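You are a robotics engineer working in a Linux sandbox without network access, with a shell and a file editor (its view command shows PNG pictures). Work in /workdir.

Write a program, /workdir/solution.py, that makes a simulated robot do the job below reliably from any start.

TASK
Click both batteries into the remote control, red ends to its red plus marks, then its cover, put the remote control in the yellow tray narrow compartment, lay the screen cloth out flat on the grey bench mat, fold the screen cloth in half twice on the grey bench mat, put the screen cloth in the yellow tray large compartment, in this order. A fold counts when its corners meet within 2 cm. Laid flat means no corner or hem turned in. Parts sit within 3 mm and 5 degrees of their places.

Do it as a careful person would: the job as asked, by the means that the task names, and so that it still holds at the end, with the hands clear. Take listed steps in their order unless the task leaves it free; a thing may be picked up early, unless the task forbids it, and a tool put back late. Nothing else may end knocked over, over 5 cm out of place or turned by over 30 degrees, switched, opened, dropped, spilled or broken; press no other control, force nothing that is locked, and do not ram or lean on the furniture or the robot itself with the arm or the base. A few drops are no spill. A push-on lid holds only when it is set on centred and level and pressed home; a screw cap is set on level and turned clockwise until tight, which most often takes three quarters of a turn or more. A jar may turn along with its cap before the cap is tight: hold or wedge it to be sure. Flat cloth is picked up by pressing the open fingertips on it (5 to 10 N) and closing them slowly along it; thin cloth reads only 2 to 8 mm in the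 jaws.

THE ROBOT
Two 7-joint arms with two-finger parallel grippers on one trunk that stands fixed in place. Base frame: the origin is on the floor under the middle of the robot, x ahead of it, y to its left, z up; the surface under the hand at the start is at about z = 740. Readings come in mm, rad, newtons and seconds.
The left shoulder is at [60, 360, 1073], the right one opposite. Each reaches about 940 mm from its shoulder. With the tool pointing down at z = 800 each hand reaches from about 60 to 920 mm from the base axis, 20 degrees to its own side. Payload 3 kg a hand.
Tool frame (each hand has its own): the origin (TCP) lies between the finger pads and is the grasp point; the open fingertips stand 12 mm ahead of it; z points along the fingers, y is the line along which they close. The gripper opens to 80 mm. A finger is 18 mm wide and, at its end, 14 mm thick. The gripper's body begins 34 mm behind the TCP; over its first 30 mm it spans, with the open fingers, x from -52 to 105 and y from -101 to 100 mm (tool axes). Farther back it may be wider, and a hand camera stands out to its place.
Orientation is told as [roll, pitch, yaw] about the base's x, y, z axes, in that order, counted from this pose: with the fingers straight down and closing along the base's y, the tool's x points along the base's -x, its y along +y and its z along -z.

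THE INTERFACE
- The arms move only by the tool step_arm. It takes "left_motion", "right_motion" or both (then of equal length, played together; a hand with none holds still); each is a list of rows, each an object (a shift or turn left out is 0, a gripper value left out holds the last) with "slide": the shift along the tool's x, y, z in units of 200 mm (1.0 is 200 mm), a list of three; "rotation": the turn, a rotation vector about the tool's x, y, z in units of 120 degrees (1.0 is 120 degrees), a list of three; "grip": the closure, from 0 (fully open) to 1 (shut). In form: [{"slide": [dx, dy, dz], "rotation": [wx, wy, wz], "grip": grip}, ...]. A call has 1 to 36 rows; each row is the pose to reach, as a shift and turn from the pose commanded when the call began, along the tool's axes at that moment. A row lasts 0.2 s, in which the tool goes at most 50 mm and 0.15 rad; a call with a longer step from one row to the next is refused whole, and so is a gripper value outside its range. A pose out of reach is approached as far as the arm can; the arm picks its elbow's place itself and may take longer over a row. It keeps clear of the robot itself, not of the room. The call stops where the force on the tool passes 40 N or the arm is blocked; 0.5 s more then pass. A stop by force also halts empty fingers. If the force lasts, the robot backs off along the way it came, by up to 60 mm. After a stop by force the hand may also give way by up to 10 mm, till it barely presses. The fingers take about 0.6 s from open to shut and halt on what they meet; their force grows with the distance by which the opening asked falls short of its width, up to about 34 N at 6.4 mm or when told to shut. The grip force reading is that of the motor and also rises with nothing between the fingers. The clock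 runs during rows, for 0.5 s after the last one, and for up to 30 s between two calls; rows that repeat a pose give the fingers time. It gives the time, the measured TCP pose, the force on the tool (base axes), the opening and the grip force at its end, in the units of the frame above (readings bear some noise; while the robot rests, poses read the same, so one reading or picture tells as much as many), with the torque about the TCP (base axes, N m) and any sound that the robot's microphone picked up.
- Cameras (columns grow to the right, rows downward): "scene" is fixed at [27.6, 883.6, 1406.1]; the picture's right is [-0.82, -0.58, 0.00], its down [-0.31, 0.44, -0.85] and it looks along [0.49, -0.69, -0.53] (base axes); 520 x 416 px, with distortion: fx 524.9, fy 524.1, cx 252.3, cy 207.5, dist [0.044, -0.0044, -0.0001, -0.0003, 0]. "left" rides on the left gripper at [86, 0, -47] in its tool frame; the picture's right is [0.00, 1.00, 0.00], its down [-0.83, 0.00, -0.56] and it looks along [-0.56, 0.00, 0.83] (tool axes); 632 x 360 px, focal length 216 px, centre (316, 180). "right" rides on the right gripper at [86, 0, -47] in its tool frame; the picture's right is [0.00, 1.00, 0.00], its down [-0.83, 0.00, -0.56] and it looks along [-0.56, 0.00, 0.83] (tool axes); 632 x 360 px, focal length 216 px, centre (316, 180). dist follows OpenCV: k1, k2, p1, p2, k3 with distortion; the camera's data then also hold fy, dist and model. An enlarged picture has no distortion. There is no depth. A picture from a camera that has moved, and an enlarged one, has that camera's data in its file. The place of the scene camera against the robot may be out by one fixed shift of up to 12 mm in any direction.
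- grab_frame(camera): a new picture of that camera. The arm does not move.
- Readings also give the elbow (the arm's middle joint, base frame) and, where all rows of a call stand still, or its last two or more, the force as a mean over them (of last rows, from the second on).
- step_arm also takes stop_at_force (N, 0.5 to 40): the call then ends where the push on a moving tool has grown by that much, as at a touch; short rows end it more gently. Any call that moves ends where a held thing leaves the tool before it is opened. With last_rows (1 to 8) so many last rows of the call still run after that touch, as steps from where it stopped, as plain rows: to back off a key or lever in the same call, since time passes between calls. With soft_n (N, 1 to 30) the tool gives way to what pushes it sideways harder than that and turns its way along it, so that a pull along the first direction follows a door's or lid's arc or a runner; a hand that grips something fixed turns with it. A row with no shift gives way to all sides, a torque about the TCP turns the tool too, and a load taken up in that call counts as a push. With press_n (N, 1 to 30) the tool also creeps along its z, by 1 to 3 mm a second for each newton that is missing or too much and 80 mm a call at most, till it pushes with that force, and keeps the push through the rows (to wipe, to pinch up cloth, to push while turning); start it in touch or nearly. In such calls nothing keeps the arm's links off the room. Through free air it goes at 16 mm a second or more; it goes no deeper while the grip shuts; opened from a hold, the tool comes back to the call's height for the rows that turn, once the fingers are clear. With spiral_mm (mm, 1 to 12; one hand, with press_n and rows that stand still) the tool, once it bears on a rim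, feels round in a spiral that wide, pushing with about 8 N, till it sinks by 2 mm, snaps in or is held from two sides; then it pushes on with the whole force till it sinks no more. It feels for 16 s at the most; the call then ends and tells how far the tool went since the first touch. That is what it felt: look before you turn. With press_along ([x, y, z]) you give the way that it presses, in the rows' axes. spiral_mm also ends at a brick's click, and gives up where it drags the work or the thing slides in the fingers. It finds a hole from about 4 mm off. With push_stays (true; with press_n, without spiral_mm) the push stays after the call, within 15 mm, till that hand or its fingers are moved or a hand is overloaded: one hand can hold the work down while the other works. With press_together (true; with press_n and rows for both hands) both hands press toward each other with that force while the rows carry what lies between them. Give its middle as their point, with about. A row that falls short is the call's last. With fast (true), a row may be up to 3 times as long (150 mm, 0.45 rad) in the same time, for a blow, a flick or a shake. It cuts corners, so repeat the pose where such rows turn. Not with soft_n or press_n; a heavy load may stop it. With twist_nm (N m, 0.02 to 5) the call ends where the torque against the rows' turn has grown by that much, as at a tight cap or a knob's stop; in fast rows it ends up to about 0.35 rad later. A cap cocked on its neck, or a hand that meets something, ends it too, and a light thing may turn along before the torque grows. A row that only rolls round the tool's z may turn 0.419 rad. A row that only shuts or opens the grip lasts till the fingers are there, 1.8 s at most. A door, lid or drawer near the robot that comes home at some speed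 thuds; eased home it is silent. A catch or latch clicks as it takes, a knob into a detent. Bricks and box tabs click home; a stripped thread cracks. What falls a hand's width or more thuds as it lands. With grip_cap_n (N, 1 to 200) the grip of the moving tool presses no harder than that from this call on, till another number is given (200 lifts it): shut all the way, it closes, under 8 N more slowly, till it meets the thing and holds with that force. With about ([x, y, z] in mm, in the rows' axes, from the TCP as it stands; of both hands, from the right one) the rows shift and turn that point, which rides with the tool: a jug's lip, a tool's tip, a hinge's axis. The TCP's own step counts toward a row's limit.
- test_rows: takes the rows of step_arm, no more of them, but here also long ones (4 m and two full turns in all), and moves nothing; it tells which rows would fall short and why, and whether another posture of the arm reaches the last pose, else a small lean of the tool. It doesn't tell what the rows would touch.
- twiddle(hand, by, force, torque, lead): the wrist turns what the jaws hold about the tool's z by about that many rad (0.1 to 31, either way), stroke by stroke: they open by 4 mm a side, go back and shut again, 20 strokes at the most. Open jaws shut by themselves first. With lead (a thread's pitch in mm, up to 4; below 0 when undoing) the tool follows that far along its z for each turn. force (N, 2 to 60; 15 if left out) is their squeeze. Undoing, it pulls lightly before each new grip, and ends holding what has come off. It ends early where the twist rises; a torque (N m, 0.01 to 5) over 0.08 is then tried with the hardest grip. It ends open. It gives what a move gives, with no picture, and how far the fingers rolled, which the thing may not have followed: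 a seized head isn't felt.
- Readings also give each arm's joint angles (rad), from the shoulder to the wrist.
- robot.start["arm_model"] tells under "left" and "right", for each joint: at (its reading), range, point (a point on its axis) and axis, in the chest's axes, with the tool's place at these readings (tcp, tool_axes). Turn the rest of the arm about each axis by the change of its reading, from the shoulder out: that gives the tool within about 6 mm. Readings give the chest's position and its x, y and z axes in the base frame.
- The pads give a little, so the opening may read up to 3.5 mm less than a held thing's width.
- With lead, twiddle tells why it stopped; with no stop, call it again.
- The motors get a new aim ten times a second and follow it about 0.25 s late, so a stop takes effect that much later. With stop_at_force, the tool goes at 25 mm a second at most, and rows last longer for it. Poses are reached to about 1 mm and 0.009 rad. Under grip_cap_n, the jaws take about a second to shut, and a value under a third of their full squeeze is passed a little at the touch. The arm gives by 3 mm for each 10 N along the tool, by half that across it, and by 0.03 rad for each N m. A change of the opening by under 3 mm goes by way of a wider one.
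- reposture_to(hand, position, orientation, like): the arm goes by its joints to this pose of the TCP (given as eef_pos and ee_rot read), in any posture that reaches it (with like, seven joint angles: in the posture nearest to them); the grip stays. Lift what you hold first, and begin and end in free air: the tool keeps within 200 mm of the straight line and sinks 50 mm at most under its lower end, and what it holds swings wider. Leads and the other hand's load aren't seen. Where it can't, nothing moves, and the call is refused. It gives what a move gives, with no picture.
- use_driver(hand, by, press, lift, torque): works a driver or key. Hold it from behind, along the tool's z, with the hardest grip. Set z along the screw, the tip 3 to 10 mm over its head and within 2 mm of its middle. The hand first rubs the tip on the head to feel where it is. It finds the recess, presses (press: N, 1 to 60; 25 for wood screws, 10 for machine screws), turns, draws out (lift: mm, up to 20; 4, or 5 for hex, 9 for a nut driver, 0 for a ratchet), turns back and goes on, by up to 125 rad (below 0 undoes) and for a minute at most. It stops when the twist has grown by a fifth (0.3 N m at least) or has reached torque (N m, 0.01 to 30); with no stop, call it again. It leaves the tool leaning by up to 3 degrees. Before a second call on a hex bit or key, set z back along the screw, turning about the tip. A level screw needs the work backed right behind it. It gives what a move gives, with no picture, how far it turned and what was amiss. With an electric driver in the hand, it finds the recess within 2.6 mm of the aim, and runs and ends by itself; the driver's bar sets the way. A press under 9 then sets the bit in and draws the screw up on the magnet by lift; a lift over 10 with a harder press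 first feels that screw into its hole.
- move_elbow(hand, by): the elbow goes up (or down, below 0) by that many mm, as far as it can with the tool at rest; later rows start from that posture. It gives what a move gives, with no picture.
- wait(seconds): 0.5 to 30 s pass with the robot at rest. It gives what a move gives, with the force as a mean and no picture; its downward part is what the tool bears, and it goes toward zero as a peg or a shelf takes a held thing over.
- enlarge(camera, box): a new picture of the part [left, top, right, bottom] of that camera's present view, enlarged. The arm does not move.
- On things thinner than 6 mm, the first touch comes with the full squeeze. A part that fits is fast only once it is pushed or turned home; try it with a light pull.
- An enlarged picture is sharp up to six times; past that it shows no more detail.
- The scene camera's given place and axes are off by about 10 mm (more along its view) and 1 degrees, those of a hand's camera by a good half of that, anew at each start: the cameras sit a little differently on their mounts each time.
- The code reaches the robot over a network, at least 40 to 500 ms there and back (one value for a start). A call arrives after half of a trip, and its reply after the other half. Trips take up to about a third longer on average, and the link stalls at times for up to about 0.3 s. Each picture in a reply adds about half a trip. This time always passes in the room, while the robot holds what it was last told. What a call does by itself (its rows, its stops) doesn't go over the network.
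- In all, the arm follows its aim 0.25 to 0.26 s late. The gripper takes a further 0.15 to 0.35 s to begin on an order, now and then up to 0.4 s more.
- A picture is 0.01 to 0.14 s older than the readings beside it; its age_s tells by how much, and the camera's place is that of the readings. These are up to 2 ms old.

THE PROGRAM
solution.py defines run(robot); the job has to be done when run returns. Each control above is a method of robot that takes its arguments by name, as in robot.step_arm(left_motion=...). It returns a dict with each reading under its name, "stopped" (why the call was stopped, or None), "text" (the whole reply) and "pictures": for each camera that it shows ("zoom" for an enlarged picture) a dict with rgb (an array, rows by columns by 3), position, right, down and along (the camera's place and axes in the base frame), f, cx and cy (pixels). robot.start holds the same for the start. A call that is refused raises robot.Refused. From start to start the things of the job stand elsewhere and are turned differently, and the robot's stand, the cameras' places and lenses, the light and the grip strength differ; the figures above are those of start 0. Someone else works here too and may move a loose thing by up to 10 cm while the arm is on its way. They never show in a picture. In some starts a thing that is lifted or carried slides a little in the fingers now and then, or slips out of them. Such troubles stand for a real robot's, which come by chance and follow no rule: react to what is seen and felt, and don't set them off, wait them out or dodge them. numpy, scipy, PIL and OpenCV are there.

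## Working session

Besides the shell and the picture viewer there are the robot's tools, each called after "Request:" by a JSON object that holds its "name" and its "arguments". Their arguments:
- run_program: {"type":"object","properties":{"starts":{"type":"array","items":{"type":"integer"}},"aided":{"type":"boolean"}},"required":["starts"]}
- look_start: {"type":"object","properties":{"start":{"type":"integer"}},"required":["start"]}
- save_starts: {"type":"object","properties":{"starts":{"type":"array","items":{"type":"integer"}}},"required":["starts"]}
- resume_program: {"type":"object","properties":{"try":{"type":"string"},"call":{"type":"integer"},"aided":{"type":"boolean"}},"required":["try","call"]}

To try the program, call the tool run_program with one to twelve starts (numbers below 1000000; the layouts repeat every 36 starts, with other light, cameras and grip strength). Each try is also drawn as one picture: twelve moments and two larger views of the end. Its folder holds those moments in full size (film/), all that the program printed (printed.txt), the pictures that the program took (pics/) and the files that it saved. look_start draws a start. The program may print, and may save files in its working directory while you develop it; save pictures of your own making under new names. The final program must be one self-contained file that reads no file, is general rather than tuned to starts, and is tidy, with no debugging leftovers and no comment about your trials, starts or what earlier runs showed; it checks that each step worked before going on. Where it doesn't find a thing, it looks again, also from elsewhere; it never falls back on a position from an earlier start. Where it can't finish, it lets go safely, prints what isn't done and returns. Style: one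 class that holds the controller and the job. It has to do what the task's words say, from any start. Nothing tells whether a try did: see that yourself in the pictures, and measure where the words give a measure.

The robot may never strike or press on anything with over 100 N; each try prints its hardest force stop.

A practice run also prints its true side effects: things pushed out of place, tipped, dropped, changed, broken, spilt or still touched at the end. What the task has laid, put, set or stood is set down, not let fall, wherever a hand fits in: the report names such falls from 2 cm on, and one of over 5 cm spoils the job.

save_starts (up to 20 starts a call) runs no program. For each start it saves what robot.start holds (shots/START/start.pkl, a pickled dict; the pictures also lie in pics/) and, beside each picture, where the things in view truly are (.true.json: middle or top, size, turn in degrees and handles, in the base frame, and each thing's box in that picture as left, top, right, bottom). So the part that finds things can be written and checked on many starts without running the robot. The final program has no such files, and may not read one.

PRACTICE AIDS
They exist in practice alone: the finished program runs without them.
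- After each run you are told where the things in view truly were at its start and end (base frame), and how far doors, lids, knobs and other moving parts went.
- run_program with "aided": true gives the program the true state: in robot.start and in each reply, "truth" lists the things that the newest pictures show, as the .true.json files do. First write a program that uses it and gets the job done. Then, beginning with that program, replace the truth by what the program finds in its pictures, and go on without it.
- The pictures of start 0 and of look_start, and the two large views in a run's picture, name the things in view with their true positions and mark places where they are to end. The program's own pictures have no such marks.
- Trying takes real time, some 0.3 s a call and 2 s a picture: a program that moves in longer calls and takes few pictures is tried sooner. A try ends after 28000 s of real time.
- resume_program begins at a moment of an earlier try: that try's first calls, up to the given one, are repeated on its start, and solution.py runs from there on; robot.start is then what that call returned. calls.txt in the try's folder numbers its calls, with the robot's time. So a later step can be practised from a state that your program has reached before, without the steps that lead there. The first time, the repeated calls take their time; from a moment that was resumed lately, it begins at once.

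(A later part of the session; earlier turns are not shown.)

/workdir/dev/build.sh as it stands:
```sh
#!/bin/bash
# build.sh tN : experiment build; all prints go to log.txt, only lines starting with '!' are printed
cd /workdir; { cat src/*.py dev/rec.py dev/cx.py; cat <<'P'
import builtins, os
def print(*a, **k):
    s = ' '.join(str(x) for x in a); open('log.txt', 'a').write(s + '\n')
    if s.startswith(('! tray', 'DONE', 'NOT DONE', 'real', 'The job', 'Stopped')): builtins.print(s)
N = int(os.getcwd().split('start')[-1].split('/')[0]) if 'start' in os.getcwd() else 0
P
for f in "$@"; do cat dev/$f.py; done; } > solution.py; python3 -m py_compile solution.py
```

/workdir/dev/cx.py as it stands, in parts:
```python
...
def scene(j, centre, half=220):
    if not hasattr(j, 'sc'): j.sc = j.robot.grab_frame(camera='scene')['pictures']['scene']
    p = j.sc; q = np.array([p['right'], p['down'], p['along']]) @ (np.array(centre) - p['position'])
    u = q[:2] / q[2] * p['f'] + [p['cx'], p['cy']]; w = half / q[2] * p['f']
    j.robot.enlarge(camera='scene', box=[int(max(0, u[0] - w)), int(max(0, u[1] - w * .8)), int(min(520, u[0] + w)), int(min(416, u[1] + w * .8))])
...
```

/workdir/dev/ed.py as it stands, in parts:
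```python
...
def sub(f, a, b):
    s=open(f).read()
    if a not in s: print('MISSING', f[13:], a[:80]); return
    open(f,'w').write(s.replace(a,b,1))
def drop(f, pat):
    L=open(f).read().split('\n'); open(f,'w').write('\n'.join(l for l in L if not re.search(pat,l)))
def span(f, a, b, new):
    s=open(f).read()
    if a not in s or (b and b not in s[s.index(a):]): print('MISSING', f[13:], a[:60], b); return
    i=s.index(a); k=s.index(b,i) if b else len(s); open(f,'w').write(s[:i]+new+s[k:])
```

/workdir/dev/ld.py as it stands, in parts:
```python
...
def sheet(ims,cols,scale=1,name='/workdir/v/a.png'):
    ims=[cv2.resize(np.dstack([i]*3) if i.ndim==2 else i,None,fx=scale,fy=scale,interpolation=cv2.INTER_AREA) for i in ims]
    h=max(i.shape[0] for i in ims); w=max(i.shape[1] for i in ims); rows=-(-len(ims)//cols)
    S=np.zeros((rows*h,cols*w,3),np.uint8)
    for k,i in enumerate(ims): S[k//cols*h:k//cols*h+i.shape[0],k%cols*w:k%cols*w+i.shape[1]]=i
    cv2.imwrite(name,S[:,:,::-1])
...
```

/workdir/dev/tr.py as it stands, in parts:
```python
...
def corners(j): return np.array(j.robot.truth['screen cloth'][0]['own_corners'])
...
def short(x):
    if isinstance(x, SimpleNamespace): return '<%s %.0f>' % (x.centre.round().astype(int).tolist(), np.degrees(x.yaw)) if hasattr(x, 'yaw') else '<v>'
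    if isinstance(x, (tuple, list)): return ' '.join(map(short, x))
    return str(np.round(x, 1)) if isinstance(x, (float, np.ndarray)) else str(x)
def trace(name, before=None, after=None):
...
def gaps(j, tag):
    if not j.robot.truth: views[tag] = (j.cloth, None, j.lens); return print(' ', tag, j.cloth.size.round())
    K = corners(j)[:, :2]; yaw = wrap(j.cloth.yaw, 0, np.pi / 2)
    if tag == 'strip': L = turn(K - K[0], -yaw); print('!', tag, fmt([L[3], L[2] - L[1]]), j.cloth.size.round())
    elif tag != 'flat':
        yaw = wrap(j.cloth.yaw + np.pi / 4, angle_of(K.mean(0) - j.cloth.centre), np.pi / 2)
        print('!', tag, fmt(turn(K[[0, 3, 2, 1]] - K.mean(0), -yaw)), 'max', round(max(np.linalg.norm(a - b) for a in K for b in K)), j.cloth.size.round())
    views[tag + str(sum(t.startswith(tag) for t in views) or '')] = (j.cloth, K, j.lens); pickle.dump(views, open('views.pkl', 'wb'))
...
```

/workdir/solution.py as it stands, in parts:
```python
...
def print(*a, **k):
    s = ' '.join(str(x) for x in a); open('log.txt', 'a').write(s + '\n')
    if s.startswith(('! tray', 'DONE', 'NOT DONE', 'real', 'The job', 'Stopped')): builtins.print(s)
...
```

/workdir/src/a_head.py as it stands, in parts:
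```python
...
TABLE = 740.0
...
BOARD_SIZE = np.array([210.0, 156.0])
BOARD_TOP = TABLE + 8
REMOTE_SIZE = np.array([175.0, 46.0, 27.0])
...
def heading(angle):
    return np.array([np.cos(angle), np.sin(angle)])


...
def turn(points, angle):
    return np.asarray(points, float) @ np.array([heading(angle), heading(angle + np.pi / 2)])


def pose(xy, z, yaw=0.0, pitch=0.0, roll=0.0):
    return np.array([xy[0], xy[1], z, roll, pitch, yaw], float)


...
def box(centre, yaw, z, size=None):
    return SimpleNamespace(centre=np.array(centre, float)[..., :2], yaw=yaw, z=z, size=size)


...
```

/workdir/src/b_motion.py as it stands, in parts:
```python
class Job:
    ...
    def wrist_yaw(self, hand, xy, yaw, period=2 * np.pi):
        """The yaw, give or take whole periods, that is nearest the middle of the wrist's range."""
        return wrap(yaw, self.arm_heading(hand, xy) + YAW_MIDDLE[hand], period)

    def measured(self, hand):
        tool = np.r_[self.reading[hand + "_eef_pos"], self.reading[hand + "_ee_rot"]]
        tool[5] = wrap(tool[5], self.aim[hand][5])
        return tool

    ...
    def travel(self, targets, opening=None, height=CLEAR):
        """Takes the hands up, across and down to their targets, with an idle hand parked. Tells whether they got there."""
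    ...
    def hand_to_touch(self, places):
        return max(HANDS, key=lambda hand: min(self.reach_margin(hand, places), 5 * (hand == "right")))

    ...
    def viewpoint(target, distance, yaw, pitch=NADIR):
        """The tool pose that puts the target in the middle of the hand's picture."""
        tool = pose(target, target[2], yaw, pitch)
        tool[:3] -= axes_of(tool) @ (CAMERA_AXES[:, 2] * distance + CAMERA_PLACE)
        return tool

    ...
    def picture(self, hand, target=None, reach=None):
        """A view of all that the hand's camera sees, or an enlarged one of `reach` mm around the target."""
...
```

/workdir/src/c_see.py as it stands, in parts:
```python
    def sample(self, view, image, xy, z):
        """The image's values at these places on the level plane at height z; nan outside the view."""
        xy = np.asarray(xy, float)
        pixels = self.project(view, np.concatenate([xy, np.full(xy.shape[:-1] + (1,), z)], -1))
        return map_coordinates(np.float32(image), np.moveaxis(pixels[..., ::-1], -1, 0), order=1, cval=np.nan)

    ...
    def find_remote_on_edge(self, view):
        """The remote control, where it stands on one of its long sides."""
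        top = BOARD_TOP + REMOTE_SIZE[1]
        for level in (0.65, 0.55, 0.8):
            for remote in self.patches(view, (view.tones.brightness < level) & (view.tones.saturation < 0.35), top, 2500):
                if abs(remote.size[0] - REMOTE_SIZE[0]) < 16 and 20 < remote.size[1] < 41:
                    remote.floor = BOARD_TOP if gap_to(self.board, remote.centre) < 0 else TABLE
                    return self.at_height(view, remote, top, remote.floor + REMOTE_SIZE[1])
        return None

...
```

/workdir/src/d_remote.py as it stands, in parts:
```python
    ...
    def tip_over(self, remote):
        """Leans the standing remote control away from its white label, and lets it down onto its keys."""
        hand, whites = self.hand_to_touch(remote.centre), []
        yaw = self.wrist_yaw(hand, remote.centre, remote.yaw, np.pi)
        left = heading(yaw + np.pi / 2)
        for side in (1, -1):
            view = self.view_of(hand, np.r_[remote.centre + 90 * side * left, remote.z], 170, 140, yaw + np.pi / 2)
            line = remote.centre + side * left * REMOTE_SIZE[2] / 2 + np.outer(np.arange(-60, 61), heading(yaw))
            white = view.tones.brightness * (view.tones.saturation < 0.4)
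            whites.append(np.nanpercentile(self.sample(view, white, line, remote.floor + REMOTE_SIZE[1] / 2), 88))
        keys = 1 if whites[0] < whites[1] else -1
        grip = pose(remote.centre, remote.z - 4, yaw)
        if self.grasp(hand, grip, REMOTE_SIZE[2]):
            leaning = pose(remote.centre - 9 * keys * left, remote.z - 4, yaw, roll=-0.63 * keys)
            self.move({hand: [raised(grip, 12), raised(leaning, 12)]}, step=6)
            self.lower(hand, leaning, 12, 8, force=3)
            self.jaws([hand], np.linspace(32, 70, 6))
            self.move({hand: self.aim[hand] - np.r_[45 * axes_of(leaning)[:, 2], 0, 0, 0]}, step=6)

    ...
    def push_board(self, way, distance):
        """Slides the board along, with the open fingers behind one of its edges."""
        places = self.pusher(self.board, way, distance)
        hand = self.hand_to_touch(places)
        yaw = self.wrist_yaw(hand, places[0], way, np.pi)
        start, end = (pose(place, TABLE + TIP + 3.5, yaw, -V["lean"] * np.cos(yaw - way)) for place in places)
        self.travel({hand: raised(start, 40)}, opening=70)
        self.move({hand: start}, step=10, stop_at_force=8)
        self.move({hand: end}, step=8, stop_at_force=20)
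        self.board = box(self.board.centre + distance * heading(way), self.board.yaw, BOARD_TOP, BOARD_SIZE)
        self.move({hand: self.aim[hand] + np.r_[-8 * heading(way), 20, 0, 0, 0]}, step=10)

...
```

```bash
cd /workdir && cat src/e_cloth.py; cat dev/tr.py; echo ------; cat dev/v5.py; echo -----; cat dev/v6.py; echo ----; cat dev/ed.py; cat /tmp/l.py; cat dev/pick.py
```

```text
    # ---- the cloth ----

    def see_cloth(self, reach=215):
        """Looks at the cloth from above, till all of it is near the middle of the view."""
        elsewhere = [self.mat.centre + [0, shift] for shift in (0, -220, 220)]
        for _ in range(8):
            guess = self.cloth
            view = self.view_of("left", np.r_[guess.centre, TABLE], 1.85 * reach, reach, wrap(guess.yaw, 0, np.pi / 2))
            whole = self.find_cloth(view)
            if whole and np.linalg.norm(whole.centre - guess.centre) < 60:
                self.cloth = whole
                return whole
            reach = max(reach, 215)
            rough = whole or self.spot(view, "orange", TABLE)
            if not rough and not elsewhere:
                break
            self.cloth = rough or box(elsewhere.pop(0), 0, TABLE)
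        raise Unfinished("the cloth is not to be found")

    def cloth_site(self, board):
        """Where the flat cloth has the most room, and how much."""
        places = (self.mat.centre + grid(70, 300, 5)).reshape(-1, 2)
        square = wrap(self.tray.yaw, 0, np.pi / 2)
        best = []
        for yaw in np.radians(np.arange(-24, 25, 2)):
            site = box(places, yaw, TABLE, np.full(2, CLOTH_SIDE))
            corners = places[:, None] + turn(CORNERS * (CLOTH_SIDE / 2 - 15), yaw)
            spans = np.linalg.norm(corners - [SHOULDER[hand][:2] for hand in HANDS * 2], axis=-1)
            room = np.min([gap_between(site, self.tray), gap_between(site, board), margin_within(site, self.mat) + 10,
                           spans.min(1) - REACH[0] - 25, REACH[1] + 15 - spans.max(1)], 0)
            scores = np.minimum(room, 25) - 0.03 * np.linalg.norm(places - self.cloth.centre, axis=1) - 5 * abs(yaw - square)
            best.append((scores.max(), room[scores.argmax()], box(places[scores.argmax()], yaw, TABLE, site.size)))
        return max(best, key=lambda option: option[0])[1:]

    def side_by_side(self, places, z, yaw):
        """Poses for the left and the right hand, with their cameras turned outward."""
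        return {hand: pose(place, z, yaw + side * np.pi / 2) for hand, place, side in zip(HANDS, places, (-1, 1))}

    def drag(self, tools, ends):
        """Presses the shut fingertips on the cloth and draws them along to their ends."""
        self.travel({hand: raised(tool, 30) for hand, tool in tools.items()}, opening=0)
        self.move({hand: raised(tool, 3) for hand, tool in tools.items()}, step=12, stop_at_force=6)
        self.jaws(list(tools), [0] * 3, press_n=4)
        self.move({hand: np.r_[ends[hand], self.aim[hand][2:]] for hand in tools}, step=15, press_n=4)
        self.move({hand: raised(self.aim[hand], 50) for hand in tools})

    def is_flat(self, cloth, yaw):
        """Whether the cloth lies free and shows its full size every way."""
        spans = [np.linalg.norm(edge_of(cloth, start, way) - edge_of(cloth, start, way + np.pi))
                 for way in (yaw, yaw + np.pi / 2)
                 for start in cloth.centre + np.outer(np.linspace(-0.35, 0.35, 7) * cloth.size[1], heading(way + np.pi / 2))]
        return (cloth.area > 0.93 * CLOTH_SIDE ** 2 and min(spans) > CLOTH_SIDE - 20
                and min(gap_between(cloth, thing) for thing in (self.tray, self.board)) > -2)

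    def lay_flat(self, site):
        """Pulls the far and then the near corners outward, till the cloth is flat."""
        for pull in range(9):
            cloth = self.see_cloth()
            tips = tips_of(cloth, site.yaw)
            yaw = angle_of(tips[:2].sum(0) - tips[2:].sum(0))
            if pull % 2 == 0 and self.is_flat(cloth, yaw):
                return cloth
            tips = tips_of(cloth, yaw)
            edge, beyond = (slice(2, 4), 0) if pull % 2 else (slice(0, 2), 10)
            inward = (tips.mean(0) - tips) / np.linalg.norm(tips.mean(0) - tips, axis=1, keepdims=True)
            ends = site.centre + turn(CORNERS * (CLOTH_SIDE / 2 - 15) + [beyond, 0], site.yaw)
            self.drag(self.side_by_side((tips + 28 * inward)[edge], CLOTH_TOUCH, site.yaw), dict(zip(HANDS, ends[edge])))
            self.cloth = site
        raise Unfinished("the cloth does not lie flat")

    def press_on(self, tools, opening, force):
        """Presses the open fingertips on the cloth."""
        self.move({hand: raised(tool, 25) for hand, tool in tools.items()})
        self.move({hand: [raised(tool, 25), raised(tool, 15), raised(tool, 6)] for hand, tool in tools.items()}, step=12, opening=opening)
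        self.jaws(list(tools), [opening] * 4, press_n=force, grip_cap_n=30)

    def shut(self, hands, **options):
        """Shuts the nearly closed jaws on the cloth between them, and gives the hands that have got none."""
        weak = hands
        for attempt in range(3):
            if attempt:
                self.jaws(weak, [max(map(self.opening, weak)) + 7], **options)
            self.jaws(weak, [0] * 6, **options)
            weak = [hand for hand in hands if self.reading[hand + "_grip_force"] < 15 and self.opening(hand) > 1.2]
            if not weak:
                break
        return [hand for hand in hands if self.opening(hand) <= 1.2]

    def pinch(self, tools, force):
        """Gathers a pleat in each hand; a hand that gets none tries again, wider and harder. Tells whether all hold."""
        self.travel({hand: raised(tool, 35) for hand, tool in tools.items()}, opening=50)
        for more in (0, 4, 8):
            width = 50 + 2 * more
            self.press_on(tools, width, force + more)
            self.jaws(list(tools), np.arange(width - 8, 8, -8), press_n=force + more)
            tools = {hand: tools[hand] for hand in self.shut(list(tools), press_n=force + more)}
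            if not tools:
                return True
        return False

    def take_up(self, tools, force):
        """Pinches the cloth at two points of its fold line and lifts them a little. Tells whether both hands hold."""
        self.park(HANDS)
        held = self.pinch(tools, force)
        self.move({hand: pose(tool, 785, tool[5]) for hand, tool in tools.items()}, step=15)
        return held and min(map(self.opening, HANDS)) > 1.2

    def lay_down(self, tools, path):
        """Takes the held fold line along a path of shifts and heights, and lets go of it."""
        for shift, z in path:
            self.move({hand: pose(tool[:2] + shift, z, tool[5]) for hand, tool in tools.items()}, step=30 if z > 880 else 20)
        self.jaws(HANDS, [40, 40])
        self.move({hand: raised(self.aim[hand], 80) for hand in HANDS})

    def double(self, tools, way):
        """Hangs the cloth by its fold line, and lays it down with that line leading along `way`."""
        self.lay_down(tools, [(ahead * way, z) for ahead, z in ((0, 840), (-100, 930), (-100, 900), (-40, 865), (75, 762))])

    def first_fold(self, site):
        """Folds the flat cloth into a strip that runs away from the robot, with its hems on the right."""
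        for _ in range(3):
            cloth = self.lay_flat(site)
            tips = tips_of(cloth, wrap(cloth.yaw, 0, np.pi / 2))
            far, near = tips[:2].mean(0), tips[2:].mean(0)
            yaw, middle = angle_of(far - near), (far + near) / 2
            tools = {hand: pose(middle + side * (CLOTH_SIDE / 2 - 18) * heading(yaw), CLOTH_TOUCH, yaw)
                     for hand, side in zip(HANDS, (1, -1))}
            if self.take_up(tools, 10):
                return self.double(tools, heading(yaw + np.pi / 2))
            self.lay_down(tools, [(0, 762)])
        raise Unfinished("the flat cloth cannot be taken up")

    def bare_margin(self, cloth, hem, yaw):
        """How far the lower layer sticks out at this point of its hem: the upper layer's edge casts a shadow."""
        view = self.picture("left", np.r_[hem + 20 * heading(yaw + np.pi / 2), cloth.z], 70)
        band = hem + turn(grid(40, 30, 0.5) + [0, 30], yaw)
        inside = cv2.erode(np.uint8(coloured(view, "orange")), np.ones((5, 5)))
        shades = self.sample(view, np.where(inside, view.tones.brightness, np.nan), band, cloth.z)
        rises = np.nan_to_num(shades[4:] / shades[:-4] - 1).mean(1)
        return 1 + rises.argmax() / 2 if rises.max() > 0.015 else 0.0

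    def overhang(self, hand, yaw):
        """How much farther the strip's edge runs ahead of the hand that holds it than behind it."""
        view, band = self.picture(hand), grid(190, 25, 1.0) + [0, 25 if hand == "right" else -25]
        along = band[self.sample(view, coloured(view, "orange"), self.aim[hand][:2] + turn(band, yaw), TABLE + 2) > 0.5][:, 0]
        return np.sort(along)[[3, -4]].sum() if len(along) > 100 else np.nan

    def stretch(self, strip):
        """Draws the two ends of the strip back out to where they lay."""
        cloth, yaw = self.see_cloth(), wrap(strip.yaw, 0, np.pi)
        for hand, way in zip(HANDS, (yaw, yaw + np.pi)):
            start = edge_of(cloth, strip.centre, way) - 25 * heading(way)
            self.drag({hand: pose(start, CLOTH_TOUCH, yaw)}, {hand: strip.centre + (CLOTH_SIDE / 2 - 20) * heading(way)})

    def second_fold(self):
        """Folds the strip into a square. The right hand takes the lower layer alone, which carries the upper one."""
        for attempt in range(4):
            strip = self.see_cloth()
            if np.abs(strip.size - [CLOTH_SIDE, CLOTH_SIDE / 2]).max() > 35:
                raise Unfinished("the first fold has not come out even")
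            tips = tips_of(strip, wrap(strip.yaw, 0, np.pi))
            yaw = angle_of(tips[1] - tips[3])
            along, across = heading(yaw), heading(yaw + np.pi / 2)
            spine = edge_of(strip, (tips[0] + tips[2]) / 2 + (5 if attempt else 6.5) * along - 40 * across, yaw + np.pi / 2)
            hem = edge_of(strip, (tips[1] + tips[3]) / 2 + 6 * along + 40 * across, yaw - np.pi / 2)
            inset = np.clip(self.bare_margin(strip, hem, yaw) - 11, -5, 8)
            tools = self.side_by_side([spine - 2 * across, hem + inset * across], CLOTH_TOUCH, yaw)
            if self.take_up(tools, 8):
                left, right = (self.overhang(hand, yaw) for hand in HANDS)
                if -26 - 3 * attempt < right < -4 + attempt and left + right > -49 - 6 * attempt:
                    self.lead = yaw - np.pi / 4
                    return self.double(tools, -along)
            self.lay_down(tools, [(0, 762)])
            self.stretch(strip)
        raise Unfinished("the folded cloth cannot be taken up by its middle")

    def see_square(self):
        """Looks at the twice folded cloth. Gives it with its outline measured from the tip of its loose corners."""
        cloth = self.see_cloth(140)
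        if np.abs(cloth.size - CLOTH_SIDE / 2).max() > 40:
            raise Unfinished("the cloth does not lie folded in a square")
        self.lead = wrap(cloth.yaw + np.pi / 4, self.lead, np.pi / 2)
        out, cloth.aside = turn(cloth.outline - cloth.centre, -self.lead).T
        cloth.tip, cloth.depths = out.max(), out.max() - out
        return cloth

    def clamp(self, cloth):
        """Closes the left fingers, just clear of the mat, on the four loose corners. Gives how far they are from the tip."""
        depth = next(depth for depth in range(40, 0, -1) if np.ptp(cloth.aside[cloth.depths < depth]) < 71)
        span = cloth.aside[cloth.depths < depth]
        place = cloth.centre + turn([cloth.tip - depth + 9, (span.min() + span.max()) / 2], self.lead)
        tool = pose(place, TABLE + TIP, self.wrist_yaw("left", place, self.lead, np.pi))
        if not self.travel({"left": raised(tool, 35)}, opening=78):
            raise Unfinished("the folded cloth is out of reach")
        self.press_on({"left": tool}, 78, 5)
        self.move({"left": raised(self.aim["left"], GIVE * self.reading["left_wrist_force"][2] + 1.4)})
        self.jaws(["left"], np.arange(68, 8, -10))
        self.shut(["left"])
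        self.move({"left": raised(self.aim["left"], 5)})
        return depth - 9

    def smooth(self, floor, behind, start, end):
        """Lets go of the corners, and flattens the ridge behind them by opening the fingers on it."""
        grip, ahead = self.aim["left"].copy(), np.r_[heading(self.lead), 0, 0, 0, 0]
        self.jaws(["left"], [16, 28, 40, 52, 58, 58])
        self.move({"left": [raised(grip + out * ahead, up) for out, up in ((12, 8), (14, 20), (36, 28), (36, 60))]}, step=12)
        self.peek("free")
        tool = pose(grip - behind * ahead, floor + TIP + 2, grip[5])
        self.move({"left": [raised(tool, 62)] * 4}, opening=start)
        self.move({"left": tool}, step=10, stop_at_force=4)
        self.jaws(["left"], np.linspace(start, end, 5), press_n=3)
        self.move({"left": raised(tool, 58)}, step=15)
        self.peek("pat")

    def square_up(self):
        """Squeezes the four loose corners together, till they show as one that is no blunter than a right angle."""
        for squeezes in range(4):
            cloth = self.see_square()
            excess = max(np.ptp(cloth.aside[cloth.depths < depth]) - 2 * depth for depth in (10, 18, 26))
            if excess < (-np.inf, 6, 9, 20)[squeezes]:
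                return
            if squeezes < 3:
                self.clamp(cloth)
                self.smooth(TABLE, 14, 8, 36)
        raise Unfinished("the corners of the cloth do not meet")

    def fold_cloth(self):
        self.first_fold(self.make_room())
        self.second_fold()
        self.square_up()

    def carry_cloth(self, depth):
        """Hangs the cloth by the clamped corners, and lays it along a diagonal of the large compartment."""
        def merit(end):
            places = goal.centre + np.outer([10, 110], heading(end))
            wrist = min(self.wrist_margin("left", place, grip[5] + end - self.lead) for place in places)
            return min(self.reach_margin("left", places), 200 * wrist - 20, 40) - abs(wrap(end - self.lead))

        goal, grip = self.in_tray(LARGE), self.aim["left"].copy()
        end = max(goal.yaw + np.pi / 4 + np.arange(4) * np.pi / 2, key=merit)
        rest = goal.centre + (103 - depth) * heading(end)
        yaw = self.wrist_yaw("left", rest, grip[5] + end - self.lead)
        up = [pose(grip[:2] - back * heading(self.lead), z, grip[5]) for back, z in ((0, 780), (50, 880), (70, 935))]
        down = [pose(rest - back * heading(end), z, yaw) for back, z in ((70, 935), (70, 870), (0, 763))]
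        for way in (up, down):
            if not self.move({"left": way}, step=19):
                self.move({"left": way[-1]}, step=19)
        self.cloth, self.lead = goal, end
        self.smooth(TRAY_FLOOR, 42, 16, 60)

    def stow_cloth(self):
        for attempt in range(5):
            self.see_tray()
            cloth, compartment = self.see_square(), self.in_tray(LARGE)
            if np.abs(turn(cloth.outline - compartment.centre, -compartment.yaw)).max() < TRAY_SIZE[1] / 2 + 2:
                return
            if gap_to(self.tray, cloth.centre) < 0:
                break
            depth = self.clamp(cloth)
            if self.opening("left") > 4 - attempt:
                self.carry_cloth(depth)
            else:
                self.smooth(TABLE, 14, 8, 36)
        raise Unfinished("the cloth does not lie in the large compartment")
# tracer: wraps Job methods; everything goes to log.txt
def corners(j): return np.array(j.robot.truth['screen cloth'][0]['own_corners'])
fmt = lambda L: ' '.join('(%d %d)' % tuple(d) for d in np.round(L))
views = {}
def short(x):
    if isinstance(x, SimpleNamespace): return '<%s %.0f>' % (x.centre.round().astype(int).tolist(), np.degrees(x.yaw)) if hasattr(x, 'yaw') else '<v>'
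    if isinstance(x, (tuple, list)): return ' '.join(map(short, x))
    return str(np.round(x, 1)) if isinstance(x, (float, np.ndarray)) else str(x)
def trace(name, before=None, after=None):
    f = getattr(Job, name)
    def g(j, *a, **k):
        n = len(j.robot.log)
        if before: before(j, *a, **k)
        r = f(j, *a, **k)
        if after:
            heard = ''.join(l[2].get('text', '').partition('heard:')[2].partition('\n')[0] for l in j.robot.log[n:])
            s = after(j, r, *a, **k)
            if s is not None: print(' ', name, s, heard)
        return r
    setattr(Job, name, g)
def mark(name): trace(name, before=lambda j, *a: print('#%d %s t%.0f r%.0f' % (len(j.robot.log) - 1, name, j.reading['time_s'], time.time() - T0)))
def gaps(j, tag):
    if not j.robot.truth: views[tag] = (j.cloth, None, j.lens); return print(' ', tag, j.cloth.size.round())
    K = corners(j)[:, :2]; yaw = wrap(j.cloth.yaw, 0, np.pi / 2)
    if tag == 'strip': L = turn(K - K[0], -yaw); print('!', tag, fmt([L[3], L[2] - L[1]]), j.cloth.size.round())
    elif tag != 'flat':
        yaw = wrap(j.cloth.yaw + np.pi / 4, angle_of(K.mean(0) - j.cloth.centre), np.pi / 2)
        print('!', tag, fmt(turn(K[[0, 3, 2, 1]] - K.mean(0), -yaw)), 'max', round(max(np.linalg.norm(a - b) for a in K for b in K)), j.cloth.size.round())
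    views[tag + str(sum(t.startswith(tag) for t in views) or '')] = (j.cloth, K, j.lens); pickle.dump(views, open('views.pkl', 'wb'))
T0 = time.time()
for n in ('fit_batteries', 'fit_cover', 'stow_remote', 'make_room', 'lay_flat', 'first_fold', 'second_fold', 'carry_cloth', 'restore_board', 'withdraw'): mark(n)
trace('fit_lens', after=lambda j, r, v: None if r is not None else 'FAILED')
trace('grasp', after=lambda j, r, h, t, w: '%s %s %s%s' % (h[0], t[:2].round(), j.opening(h), '' if r else ' FAILED'))
trace('carry', after=lambda j, r, h, *a: None if r else 'FAILED %s %s' % (j.opening(h), extra(j.reading)[-1:]))
trace('sits_well', after=lambda j, r, *a: None if r else 'NO')
trace('lower', after=lambda j, r, *a, **k: short(r))
trace('press', after=lambda j, r, *a: short(r))
trace('jaws', after=lambda j, r, hs, o, **k: None if 'spiral_mm' not in k else 'spiral z%.1f' % j.measured(hs[0])[2])
trace('push_board', after=lambda j, r, w, d: '%.0f %.0f' % (np.degrees(w), d))
trace('see_board', after=lambda j, r: short(r) + ' %.2f room %.0f' % (r.score, j.cloth_site(r)[0]))
trace('is_flat', after=lambda j, r, c, y: '%s %.3f %s' % (r, c.area / CLOTH_SIDE ** 2, j.robot.truth['screen cloth'][0]['lies_open'] if j.robot.truth else ''))
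trace('shut', after=lambda j, r, hs, **k: ' '.join('%s/%.0f' % (j.opening(h), j.reading[h + '_grip_force']) for h in hs))
trace('first_fold', before=lambda j, *a: gaps(j, 'flat'))
def run(robot): Job(Rec(robot)).work()
------
v = N // 36 % 12
S = [[(70, 20, 78), (12, 6, 36)], [(42, 16, 60)], [(95, 26, 78), (42, 12, 50)]]
V = dict(txt=0, all=[S[v % 3], S[(v + 1) % 3]])
def tent(j, r, hand, yaw):
    if hand == 'left': return
    K = corners(j)[[0, 3, 2, 1]]
    return '%.0f L %.0f K %s' % (r, j.overhang('left', yaw), turn(K[:, :2] - j.aim['right'][:2], -yaw)[:, 0].round().astype(int).tolist())
trace('overhang', after=tent)
def peek(j, tag):
    t = j.measured('left'); scene(j, np.r_[t[:2] - 50 * heading(j.lead), 770], 170); K = corners(j)[[0, 3, 2, 1]]; c = j.robot.truth['screen cloth'][0]
    g = lambda K: round(max(np.linalg.norm(a - b) for a in K for b in K))
    print('  peek', len(j.robot.log) - 1, tag, ' '.join('(%d %d %d)' % tuple(k) for k in np.round(np.c_[turn(K[:, :2] - K[:, :2].mean(0), -j.lead), K[:, 2] - K[:, 2].min()])), '%d/%d' % (g(K[:, :2]), g(K)), 'top', int(c['top_z']), c['lies_open'])
Job.peek = peek
trace('straddle', before=lambda j, *a: gaps(j, 'q'))
trace('bare_margin', before=lambda j, *a: gaps(j, 'strip'))
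def run(robot):
    j = Job(Rec(robot)); print('V', V)
    for step in (j.survey, j.fold_cloth, j.stow_cloth):
        try: step()
        except Unfinished as e: print('NOT DONE', e)
    j.withdraw()
-----
V = dict(txt=0, lean=0.2)
trace('tip_over', before=lambda j, r: print('  tip', short(r), r.size.round()))
trace('free_up', before=lambda j, t, *a: print('  free_up', short(t)))
trace('move', after=lambda j, r, t, **k: None if k.get('stop_at_force') != 20 else '%s F %s' % (r, [j.reading[h + '_wrist_force'] for h in t]))
def run(robot):
    j = Job(Rec(robot))
    try:
        j.survey()
        if N in (2254, 2286, 2306):
            for V['lean'] in (0.2, 0, 0.2, 0):
                print('lean', V['lean']); j.make_room(); j.restore_board()
        else:
            j.fit_batteries(); j.fit_cover(); j.stow_remote(); print('DONE')
    except Unfinished as e: print('NOT DONE', e)
    j.withdraw()
----
import re
A,B,C,D,E,F=['/workdir/src/'+f for f in ('a_head.py','b_motion.py','c_see.py','d_remote.py','e_cloth.py','f_job.py')]
def sub(f, a, b):
    s=open(f).read()
    if a not in s: print('MISSING', f[13:], a[:80]); return
    open(f,'w').write(s.replace(a,b,1))
def drop(f, pat):
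    L=open(f).read().split('\n'); open(f,'w').write('\n'.join(l for l in L if not re.search(pat,l)))
def span(f, a, b, new):
    s=open(f).read()
    if a not in s or (b and b not in s[s.index(a):]): print('MISSING', f[13:], a[:60], b); return
    i=s.index(a); k=s.index(b,i) if b else len(s); open(f,'w').write(s[:i]+new+s[k:])
import glob,re,sys
for f in sorted(glob.glob(f'/workdir/runs/{sys.argv[1]}_start*/log.txt')):
    n=f.split('start')[1].split('/')[0]
    if len(sys.argv)>3 and n not in sys.argv[3:]: continue
    L=open(f).read().split('\n'); print('==',n,re.sub(r"[{}':]|txt.: \d+,",'',L[0]))
    k=next((i for i,l in enumerate(L) if l.startswith('! strip')),0); s=''
    for l in L[k:]:
        if not re.search(sys.argv[2],l): continue
        if 'HARD' in l: s+=' H'; continue
        l=re.sub(r'peek \d+ |\.0\b|\[.*?\]','',l.strip('! '))[:110]
        s+=('\n' if l.startswith(('q','tray')) else ' | ')+l
    print(s)
import sys
# pick.py first_block : cloth-only starts, variant = block % n
b=int(sys.argv[1]); L=[3,6,11,16,17,19,24,25,27,31,35,6]; r=int(sys.argv[2]) if len(sys.argv)>2 else 0
L=L[r:]+L[:r]; print([36*(b+i)+l for i,l in enumerate(L)])
```

```bash
cd /workdir && cat dev/rec.py dev/cx.py dev/ld.py; ls runs/070_start20 runs/070_start20/pics | head -120; cat runs/070_start20/log.txt | head -60; nproc
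```

```text
import pickle, time
class Rec:
    def __init__(s, robot): s._r = robot; s.start = robot.start; s.Refused = robot.Refused; s.log = [('start', {}, robot.start)]; s.truth = {}; s.note(robot.start)
    def note(s, r):
        for n in {t['name'] for t in r.get('truth', [])}: s.truth[n] = [t for t in r['truth'] if t['name'] == n]
    def __getattr__(s, n):
        f = getattr(s._r, n)
        def g(**kw):
            t = time.time()
            try: r = f(**kw)
            except s.Refused as e: print('  REFUSED', n, str(e)[:150]); raise
            if n == 'reposture_to' and np.abs(np.array(r[kw['hand'] + '_joint angles']) - kw['like']).max() > 0.3: print('  REPOSED', r[kw['hand'] + '_joint angles'], extra(r))
            r['real'] = time.time() - t; s.log.append((n, kw, r)); s.note(r)
            if 'limit at 40' in r.get('text', ''): print('  HARD', len(s.log) - 1, {k: (len(v) if isinstance(v, list) else v) for k, v in kw.items()}, extra(r)[-1][:30], [r[h + '_wrist_force'] for h in HANDS if h + '_motion' in kw], r['text'].partition('limit at 40')[2][:V.get('txt', 0)])
            for w in ('out of reach', 'other arm', 'blocked'):
                if w in r.get('text', ''): print('  NOTE', len(s.log) - 1, [l.replace('out of reach, approached as far as the arm can', '')[:90] for l in r['text'].split('\n') if w in l][0]); break
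            return r
        return g
    def dump(s): pickle.dump(s.log, open('log.pkl', 'wb'))
def extra(r):
    return [l[:160] for l in r['text'].split('\n') if not any(l.startswith(k) for k in ('left_', 'right_', 'chest', 'time_s', 'right joints', 'left joints'))]

def cloth_truth(j, tag=''):
    c = j.robot.truth['screen cloth'][0]; K = np.array(c['own_corners'])
    gap = max(np.linalg.norm(a - b) for a in K for b in K)
    print('!', tag, 'gap %.0f' % gap, K.astype(int).tolist(), 'top', c['top_z'], 'open', c['lies_open'])
    return K
def scene(j, centre, half=220):
    if not hasattr(j, 'sc'): j.sc = j.robot.grab_frame(camera='scene')['pictures']['scene']
    p = j.sc; q = np.array([p['right'], p['down'], p['along']]) @ (np.array(centre) - p['position'])
    u = q[:2] / q[2] * p['f'] + [p['cx'], p['cy']]; w = half / q[2] * p['f']
    j.robot.enlarge(camera='scene', box=[int(max(0, u[0] - w)), int(max(0, u[1] - w * .8)), int(min(520, u[0] + w)), int(min(416, u[1] + w * .8))])
def eye(j, h='left'): j.robot.enlarge(camera=h, box=[176, 190, 456, 348])
def show(j, h, tag=''):
    r = j.reading; print('!', tag, h[0], r[h + '_eef_pos'], r[h + '_ee_rot'], 'F', r[h + '_wrist_force'], 'M', r[h + '_moment'], 'open', r[h + '_opening'], r[h + '_grip_force'], extra(r))
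def resumed(robot):
    robot = Rec(robot)
    if 'left_eef_pos' not in robot.start: robot.start = robot.wait(seconds=0.5)
    return Job(robot)
def variant(tag):
    for k in range(99):
        try: os.mkdir(f'/workdir/var/{tag}_{k}'); return k
        except FileExistsError: pass
def scoop_pose(inner, yaw, side, W, h):
    roll = side * np.arcsin(h / (max(W, 30) + 14)); t = pose(inner, 0, yaw, 0, roll); A = axes_of(t)
    t[:2] -= (A @ [0, side * W / 2, TIP])[:2]
    t[2] = TABLE + 0.2 - (A @ [0, -side * (W / 2 + 14), TIP])[2]
    return t
import sys, pickle, glob, numpy as np, cv2
src=''.join(open(f).read() for f in sorted(glob.glob('/workdir/src/*.py')))
exec(src.split('\ndef run(robot)')[0])
def mk():
    st=pickle.load(open('/workdir/shots/0/start.pkl','rb'))
    return Job(SimpleNamespace(start=st))
def sheet(ims,cols,scale=1,name='/workdir/v/a.png'):
    ims=[cv2.resize(np.dstack([i]*3) if i.ndim==2 else i,None,fx=scale,fy=scale,interpolation=cv2.INTER_AREA) for i in ims]
    h=max(i.shape[0] for i in ims); w=max(i.shape[1] for i in ims); rows=-(-len(ims)//cols)
    S=np.zeros((rows*h,cols*w,3),np.uint8)
    for k,i in enumerate(ims): S[k//cols*h:k//cols*h+i.shape[0],k%cols*w:k%cols*w+i.shape[1]]=i
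    cv2.imwrite(name,S[:,:,::-1])
import json
def view_from(png, hand):
    d=json.load(open(png[:-3]+'json')); v=SimpleNamespace(hand=hand)
    axes=np.array([d['right'],d['down'],d['along']]).T@CAMERA_AXES.T
    v.tool=np.r_[np.array(d['position'])-axes@CAMERA_PLACE,Rotation.from_matrix(axes@TOOL_DOWN).as_euler('xyz')]
    v.rgb=cv2.imread(png)[:,:,::-1].copy(); v.focal=d['f']; v.centre=np.array([d['cx'],d['cy']])-.5; v.tones=tones_of(v.rgb); return v
runs/070_start20:
calls.txt
film
film.png
log.txt
pics
printed.txt
solution.py

runs/070_start20/pics:
000_left.json
000_left.png
000_right.json
000_right.png
000_scene.json
000_scene.png
002_left.json
002_left.png
003_right.json
003_right.png
004_zoom.json
004_zoom.png
008_zoom.json
008_zoom.png
011_zoom.json
011_zoom.png
013_zoom.json
013_zoom.png
016_zoom.json
016_zoom.png
018_zoom.json
018_zoom.png
021_zoom.json
021_zoom.png
025_zoom.json
025_zoom.png
027_zoom.json
027_zoom.png
030_zoom.json
030_zoom.png
032_zoom.json
032_zoom.png
035_zoom.json
035_zoom.png
038_zoom.json
038_zoom.png
041_zoom.json
041_zoom.png
044_zoom.json
044_zoom.png
048_zoom.json
048_zoom.png
052_zoom.json
052_zoom.png
069_zoom.json
069_zoom.png
073_zoom.json
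073_zoom.png
077_zoom.json
077_zoom.png
090_zoom.json
090_zoom.png
092_zoom.json
092_zoom.png
096_zoom.json
096_zoom.png
100_zoom.json
100_zoom.png
102_zoom.json
102_zoom.png
105_zoom.json
105_zoom.png
108_zoom.json
108_zoom.png
#28 fit_batteries t44 r69
  tip <[414, -119] 42> [170.  25.]
  grasp r [ 414. -119.] 26.7 
  lower 0.5 
  tip <[412, -112] 38> [159.  40.]
  grasp r [ 412. -112.] 40.4 FAILED 
NOT DONE the remote is not to be found
#85 withdraw t158 r228
2
```

```bash
cd /workdir && cat > /tmp/s.py <<'E'
exec(open('/workdir/dev/ld.py').read())
ims=[cv2.imread(f'/workdir/runs/070_start20/pics/{n}_zoom.png')[:,:,::-1] for n in ('030','032','035','038','041','044','048','052','069')]
sheet(ims,3,0.7)
E
python3 /tmp/s.py; sed -n 28,70p runs/070_start20/calls.txt | cut -c1-110; cat shots/20/pics/*right.true.json 2>/dev/null | head -50; ls shots | tr '\n' ' '
```

```text
28 44.6 s enlarge
29 50.3 s step_arm
30 50.5 s enlarge
31 51.6 s step_arm
32 54.8 s step_arm
33 55.0 s enlarge
34 58.1 s step_arm
35 58.3 s enlarge
36 62.0 s step_arm
37 64.7 s step_arm
38 64.9 s enlarge
39 68.6 s step_arm
40 71.1 s step_arm
41 71.4 s enlarge
42 74.9 s step_arm
43 76.3 s step_arm
44 78.2 s step_arm
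45 79.8 s step_arm
46 82.0 s step_arm
47 82.9 s step_arm
48 85.0 s step_arm
49 87.5 s step_arm
50 89.8 s step_arm
51 90.9 s step_arm
52 94.4 s step_arm
53 96.6 s step_arm
54 96.8 s enlarge
55 100.5 s step_arm
56 103.1 s step_arm
57 103.3 s enlarge
58 107.0 s step_arm
59 109.6 s step_arm
60 109.9 s enlarge
61 113.3 s step_arm
62 114.8 s step_arm
63 116.8 s step_arm
64 118.3 s step_arm
65 119.8 s step_arm
66 121.0 s step_arm
67 121.9 s step_arm
68 125.2 s step_arm
69 126.6 s step_arm
70 126.8 s enlarge
{"time_s": 0.0, "things": [{"name": "remote control", "centre": [413.0, -119.0, 772.0], "size": [175.0, 46.0, 27.0], "yaw": 43.0, "tilt": 90, "foot_top_z": [749.0, 795.0], "box": [369, 0, 447, 104]}, {"name": "battery", "centre": [494.0, -134.0, 755.0], "size": [50.0, 14.0, 14.0], "yaw": 32.0, "tilt": 7, "foot_top_z": [748.0, 763.0], "box": [374, 89, 392, 118]}, {"name": "battery", "centre": [513.0, -164.0, 755.0], "size": [50.0, 14.0, 14.0], "yaw": -148.0, "tilt": 8, "foot_top_z": [747.0, 763.0], "box": [355, 101, 373, 129]}, {"name": "battery cover", "centre": [410.0, -207.0, 757.0], "size": [65.0, 46.0, 18.0], "yaw": 26.0, "tilt": 0, "foot_top_z": [748.0, 766.0], "box": [322, 14, 367, 76]}, {"name": "yellow tray narrow compartment", "top": [611.0, 450.0, 744.0], "size": [206.0, 82.0], "yaw": -71.0}, {"name": "screen cloth", "centre": [447.0, 41.0, 753.0], "corners": [[533.0, 156.0, 744.0], [320.0, 112.0, 742.0], [360.0, -87.0, 741.0], [561.0, -40.0, 741.0]], "top_z": 788.0, "own_corners": [[360.0, -87.0, 741.0], [561.0, -40.0, 741.0], [533.0, 156.0, 744.0], [320.0, 112.0, 742.0]], "lies_open": 0.42, "box": [423, 0, 576, 139]}, {"name": "grey bench mat", "top": [480.0, 111.0, 740.0], "size": [448.0, 899.0], "yaw": 0.0}, {"name": "yellow tray large compartment", "top": [466.0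, 399.0, 744.0], "size": [206.0, 212.0], "yaw": -71.0}, {"name": "yellow tray", "centre": [508.0, 414.0, 752.0], "size": [215.0, 310.0, 25.0], "yaw": -71.0, "tilt": 0, "foot_top_z": [740.0, 765.0], "box": [587, 83, 632, 195]}, {"name": "remote board", "centre": [431.0, -146.0, 746.0], "size": [156.0, 210.0, 10.0], "yaw": -58.0, "tilt": 0, "foot_top_z": [740.0, 751.0], "box": [305, 0, 444, 138]}, {"name": "red loom", "centre": [570.0, -436.0, 743.0], "corners": [[587.0, -384.0, 742.0], [553.0, -384.0, 742.0], [547.0, -503.0, 745.0], [593.0, -503.0, 745.0]], "top_z": 745.0, "box": [185, 128, 253, 154]}, {"name": "yellow loom", "centre": [670.0, -436.0, 743.0], "corners": [[687.0, -384.0, 742.0], [653.0, -384.0, 742.0], [647.0, -503.0, 745.0], [693.0, -503.0, 745.0]], "top_z": 745.0, "box": [200, 172, 260, 192]}, {"name": "red plug", "centre": [547.0, -518.0, 745.0], "size": [10.0, 24.0, 27.0], "yaw": -85.0, "tilt": 90, "foot_top_z": [740.0, 750.0], "box": [167, 124, 186, 137]}, {"name": "pilot bulb", "centre": [550.0, 610.0, 765.0], "size": [15.0, 15.0, 34.0], "yaw": -90.0, "tilt": 0, "foot_top_z": [748.0, 782.0]}]}0 1 10 11 12 13 14 15 16 17 18 19 2 20 21 22 23 24 25 26 27 28 29 3 30 31 32 33 34 35 4 5 6 7 8 9 
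```

View /workdir/v/a.png

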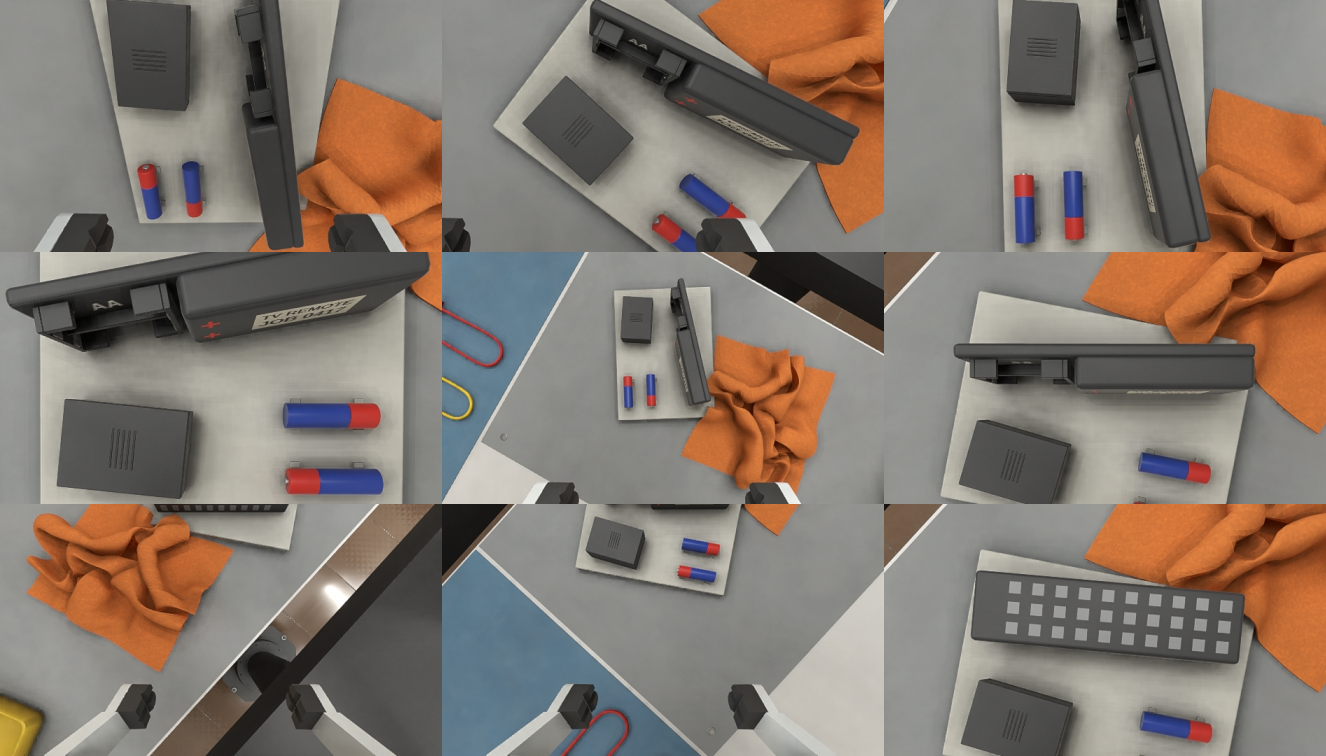

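```bash
cd /workdir && cat > /tmp/e.py <<'E'
exec(open('/workdir/dev/ed.py').read())
span(D, '''        """Leans the standing remote control away from its white label''', '''        grip = pose(remote.centre, remote.z - 4, yaw)''', '''        """Leans the standing remote control away from the side with the plus marks, and lets it down onto its keys."""
        hand, reds = self.hand_to_touch(remote.centre), []
        yaw = self.wrist_yaw(hand, remote.centre, remote.yaw, np.pi)
        left = heading(yaw + np.pi / 2)
        for side in (1, -1):
            face = np.r_[remote.centre + side * left * REMOTE_SIZE[2] / 2, remote.floor + REMOTE_SIZE[1] / 2]
            self.travel({hand: self.viewpoint(face + np.r_[110 * side * left, 0], 200, yaw)})
            view, line = self.picture(hand, face, 50), face[:2] + np.outer(np.arange(-16, 17), heading(yaw))
            reds.append(np.nansum([self.sample(view, view.tones.redness, line, face[2] + up) for up in range(-16, 17)]))
        keys = 1 if reds[0] < reds[1] else -1
''')
sub(C, '20 < remote.size[1] < 41', '20 < remote.size[1] < 38')
sub(D, '-V["lean"] * np.cos', '-0.2 * np.cos')
drop(E, r'self\.peek')
sub(D, '''        self.board = box(self.board.centre + distance * heading(way), self.board.yaw, BOARD_TOP, BOARD_SIZE)
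''', '''        shift = max(0, distance - np.linalg.norm(self.aim[hand][:2] - end[:2])) * heading(way)
        self.board = box(self.board.centre + shift, self.board.yaw, BOARD_TOP, BOARD_SIZE)
''')
E
python3 /tmp/e.py
cat > dev/full.py <<'E'
V = dict(txt=0)
def tent(j, r, hand, yaw):
    return '%s %.0f' % (hand[0], r)
trace('overhang', after=tent)
def peek(j, r, floor, *a):
    if not j.robot.truth: return
    t = j.measured('left'); scene(j, np.r_[t[:2], 770], 170); K = corners(j)[[0, 3, 2, 1]]; c = j.robot.truth['screen cloth'][0]
    g = lambda K: round(max(np.linalg.norm(a - b) for a in K for b in K))
    return '%s %s %d/%d top %d' % ('tray' if floor > TABLE else 'mat', ' '.join('(%d %d %d)' % tuple(k) for k in np.round(np.c_[turn(K[:, :2] - K[:, :2].mean(0), -j.lead), K[:, 2] - K[:, 2].min()])), g(K[:, :2]), g(K), c['top_z'])
trace('smooth', after=peek)
trace('clamp', before=lambda j, *a: gaps(j, 'q'))
trace('bare_margin', before=lambda j, *a: gaps(j, 'strip'))
trace('tip_over', before=lambda j, r: print('  tip', short(r), r.size.round()))
trace('free_up', before=lambda j, t, *a: print('  free_up', short(t)))
E
dev/build.sh tr full; grep -n "peek\|V\[" src/*.py
python3 -c "
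L=[20,18,22,0,14,1,5,8,12,26,29,33]
print([36*(160+i)+l for i,l in enumerate(L)])"
```

```text
[5780, 5814, 5854, 5868, 5918, 5941, 5981, 6020, 6060, 6110, 6149, 6189]
```

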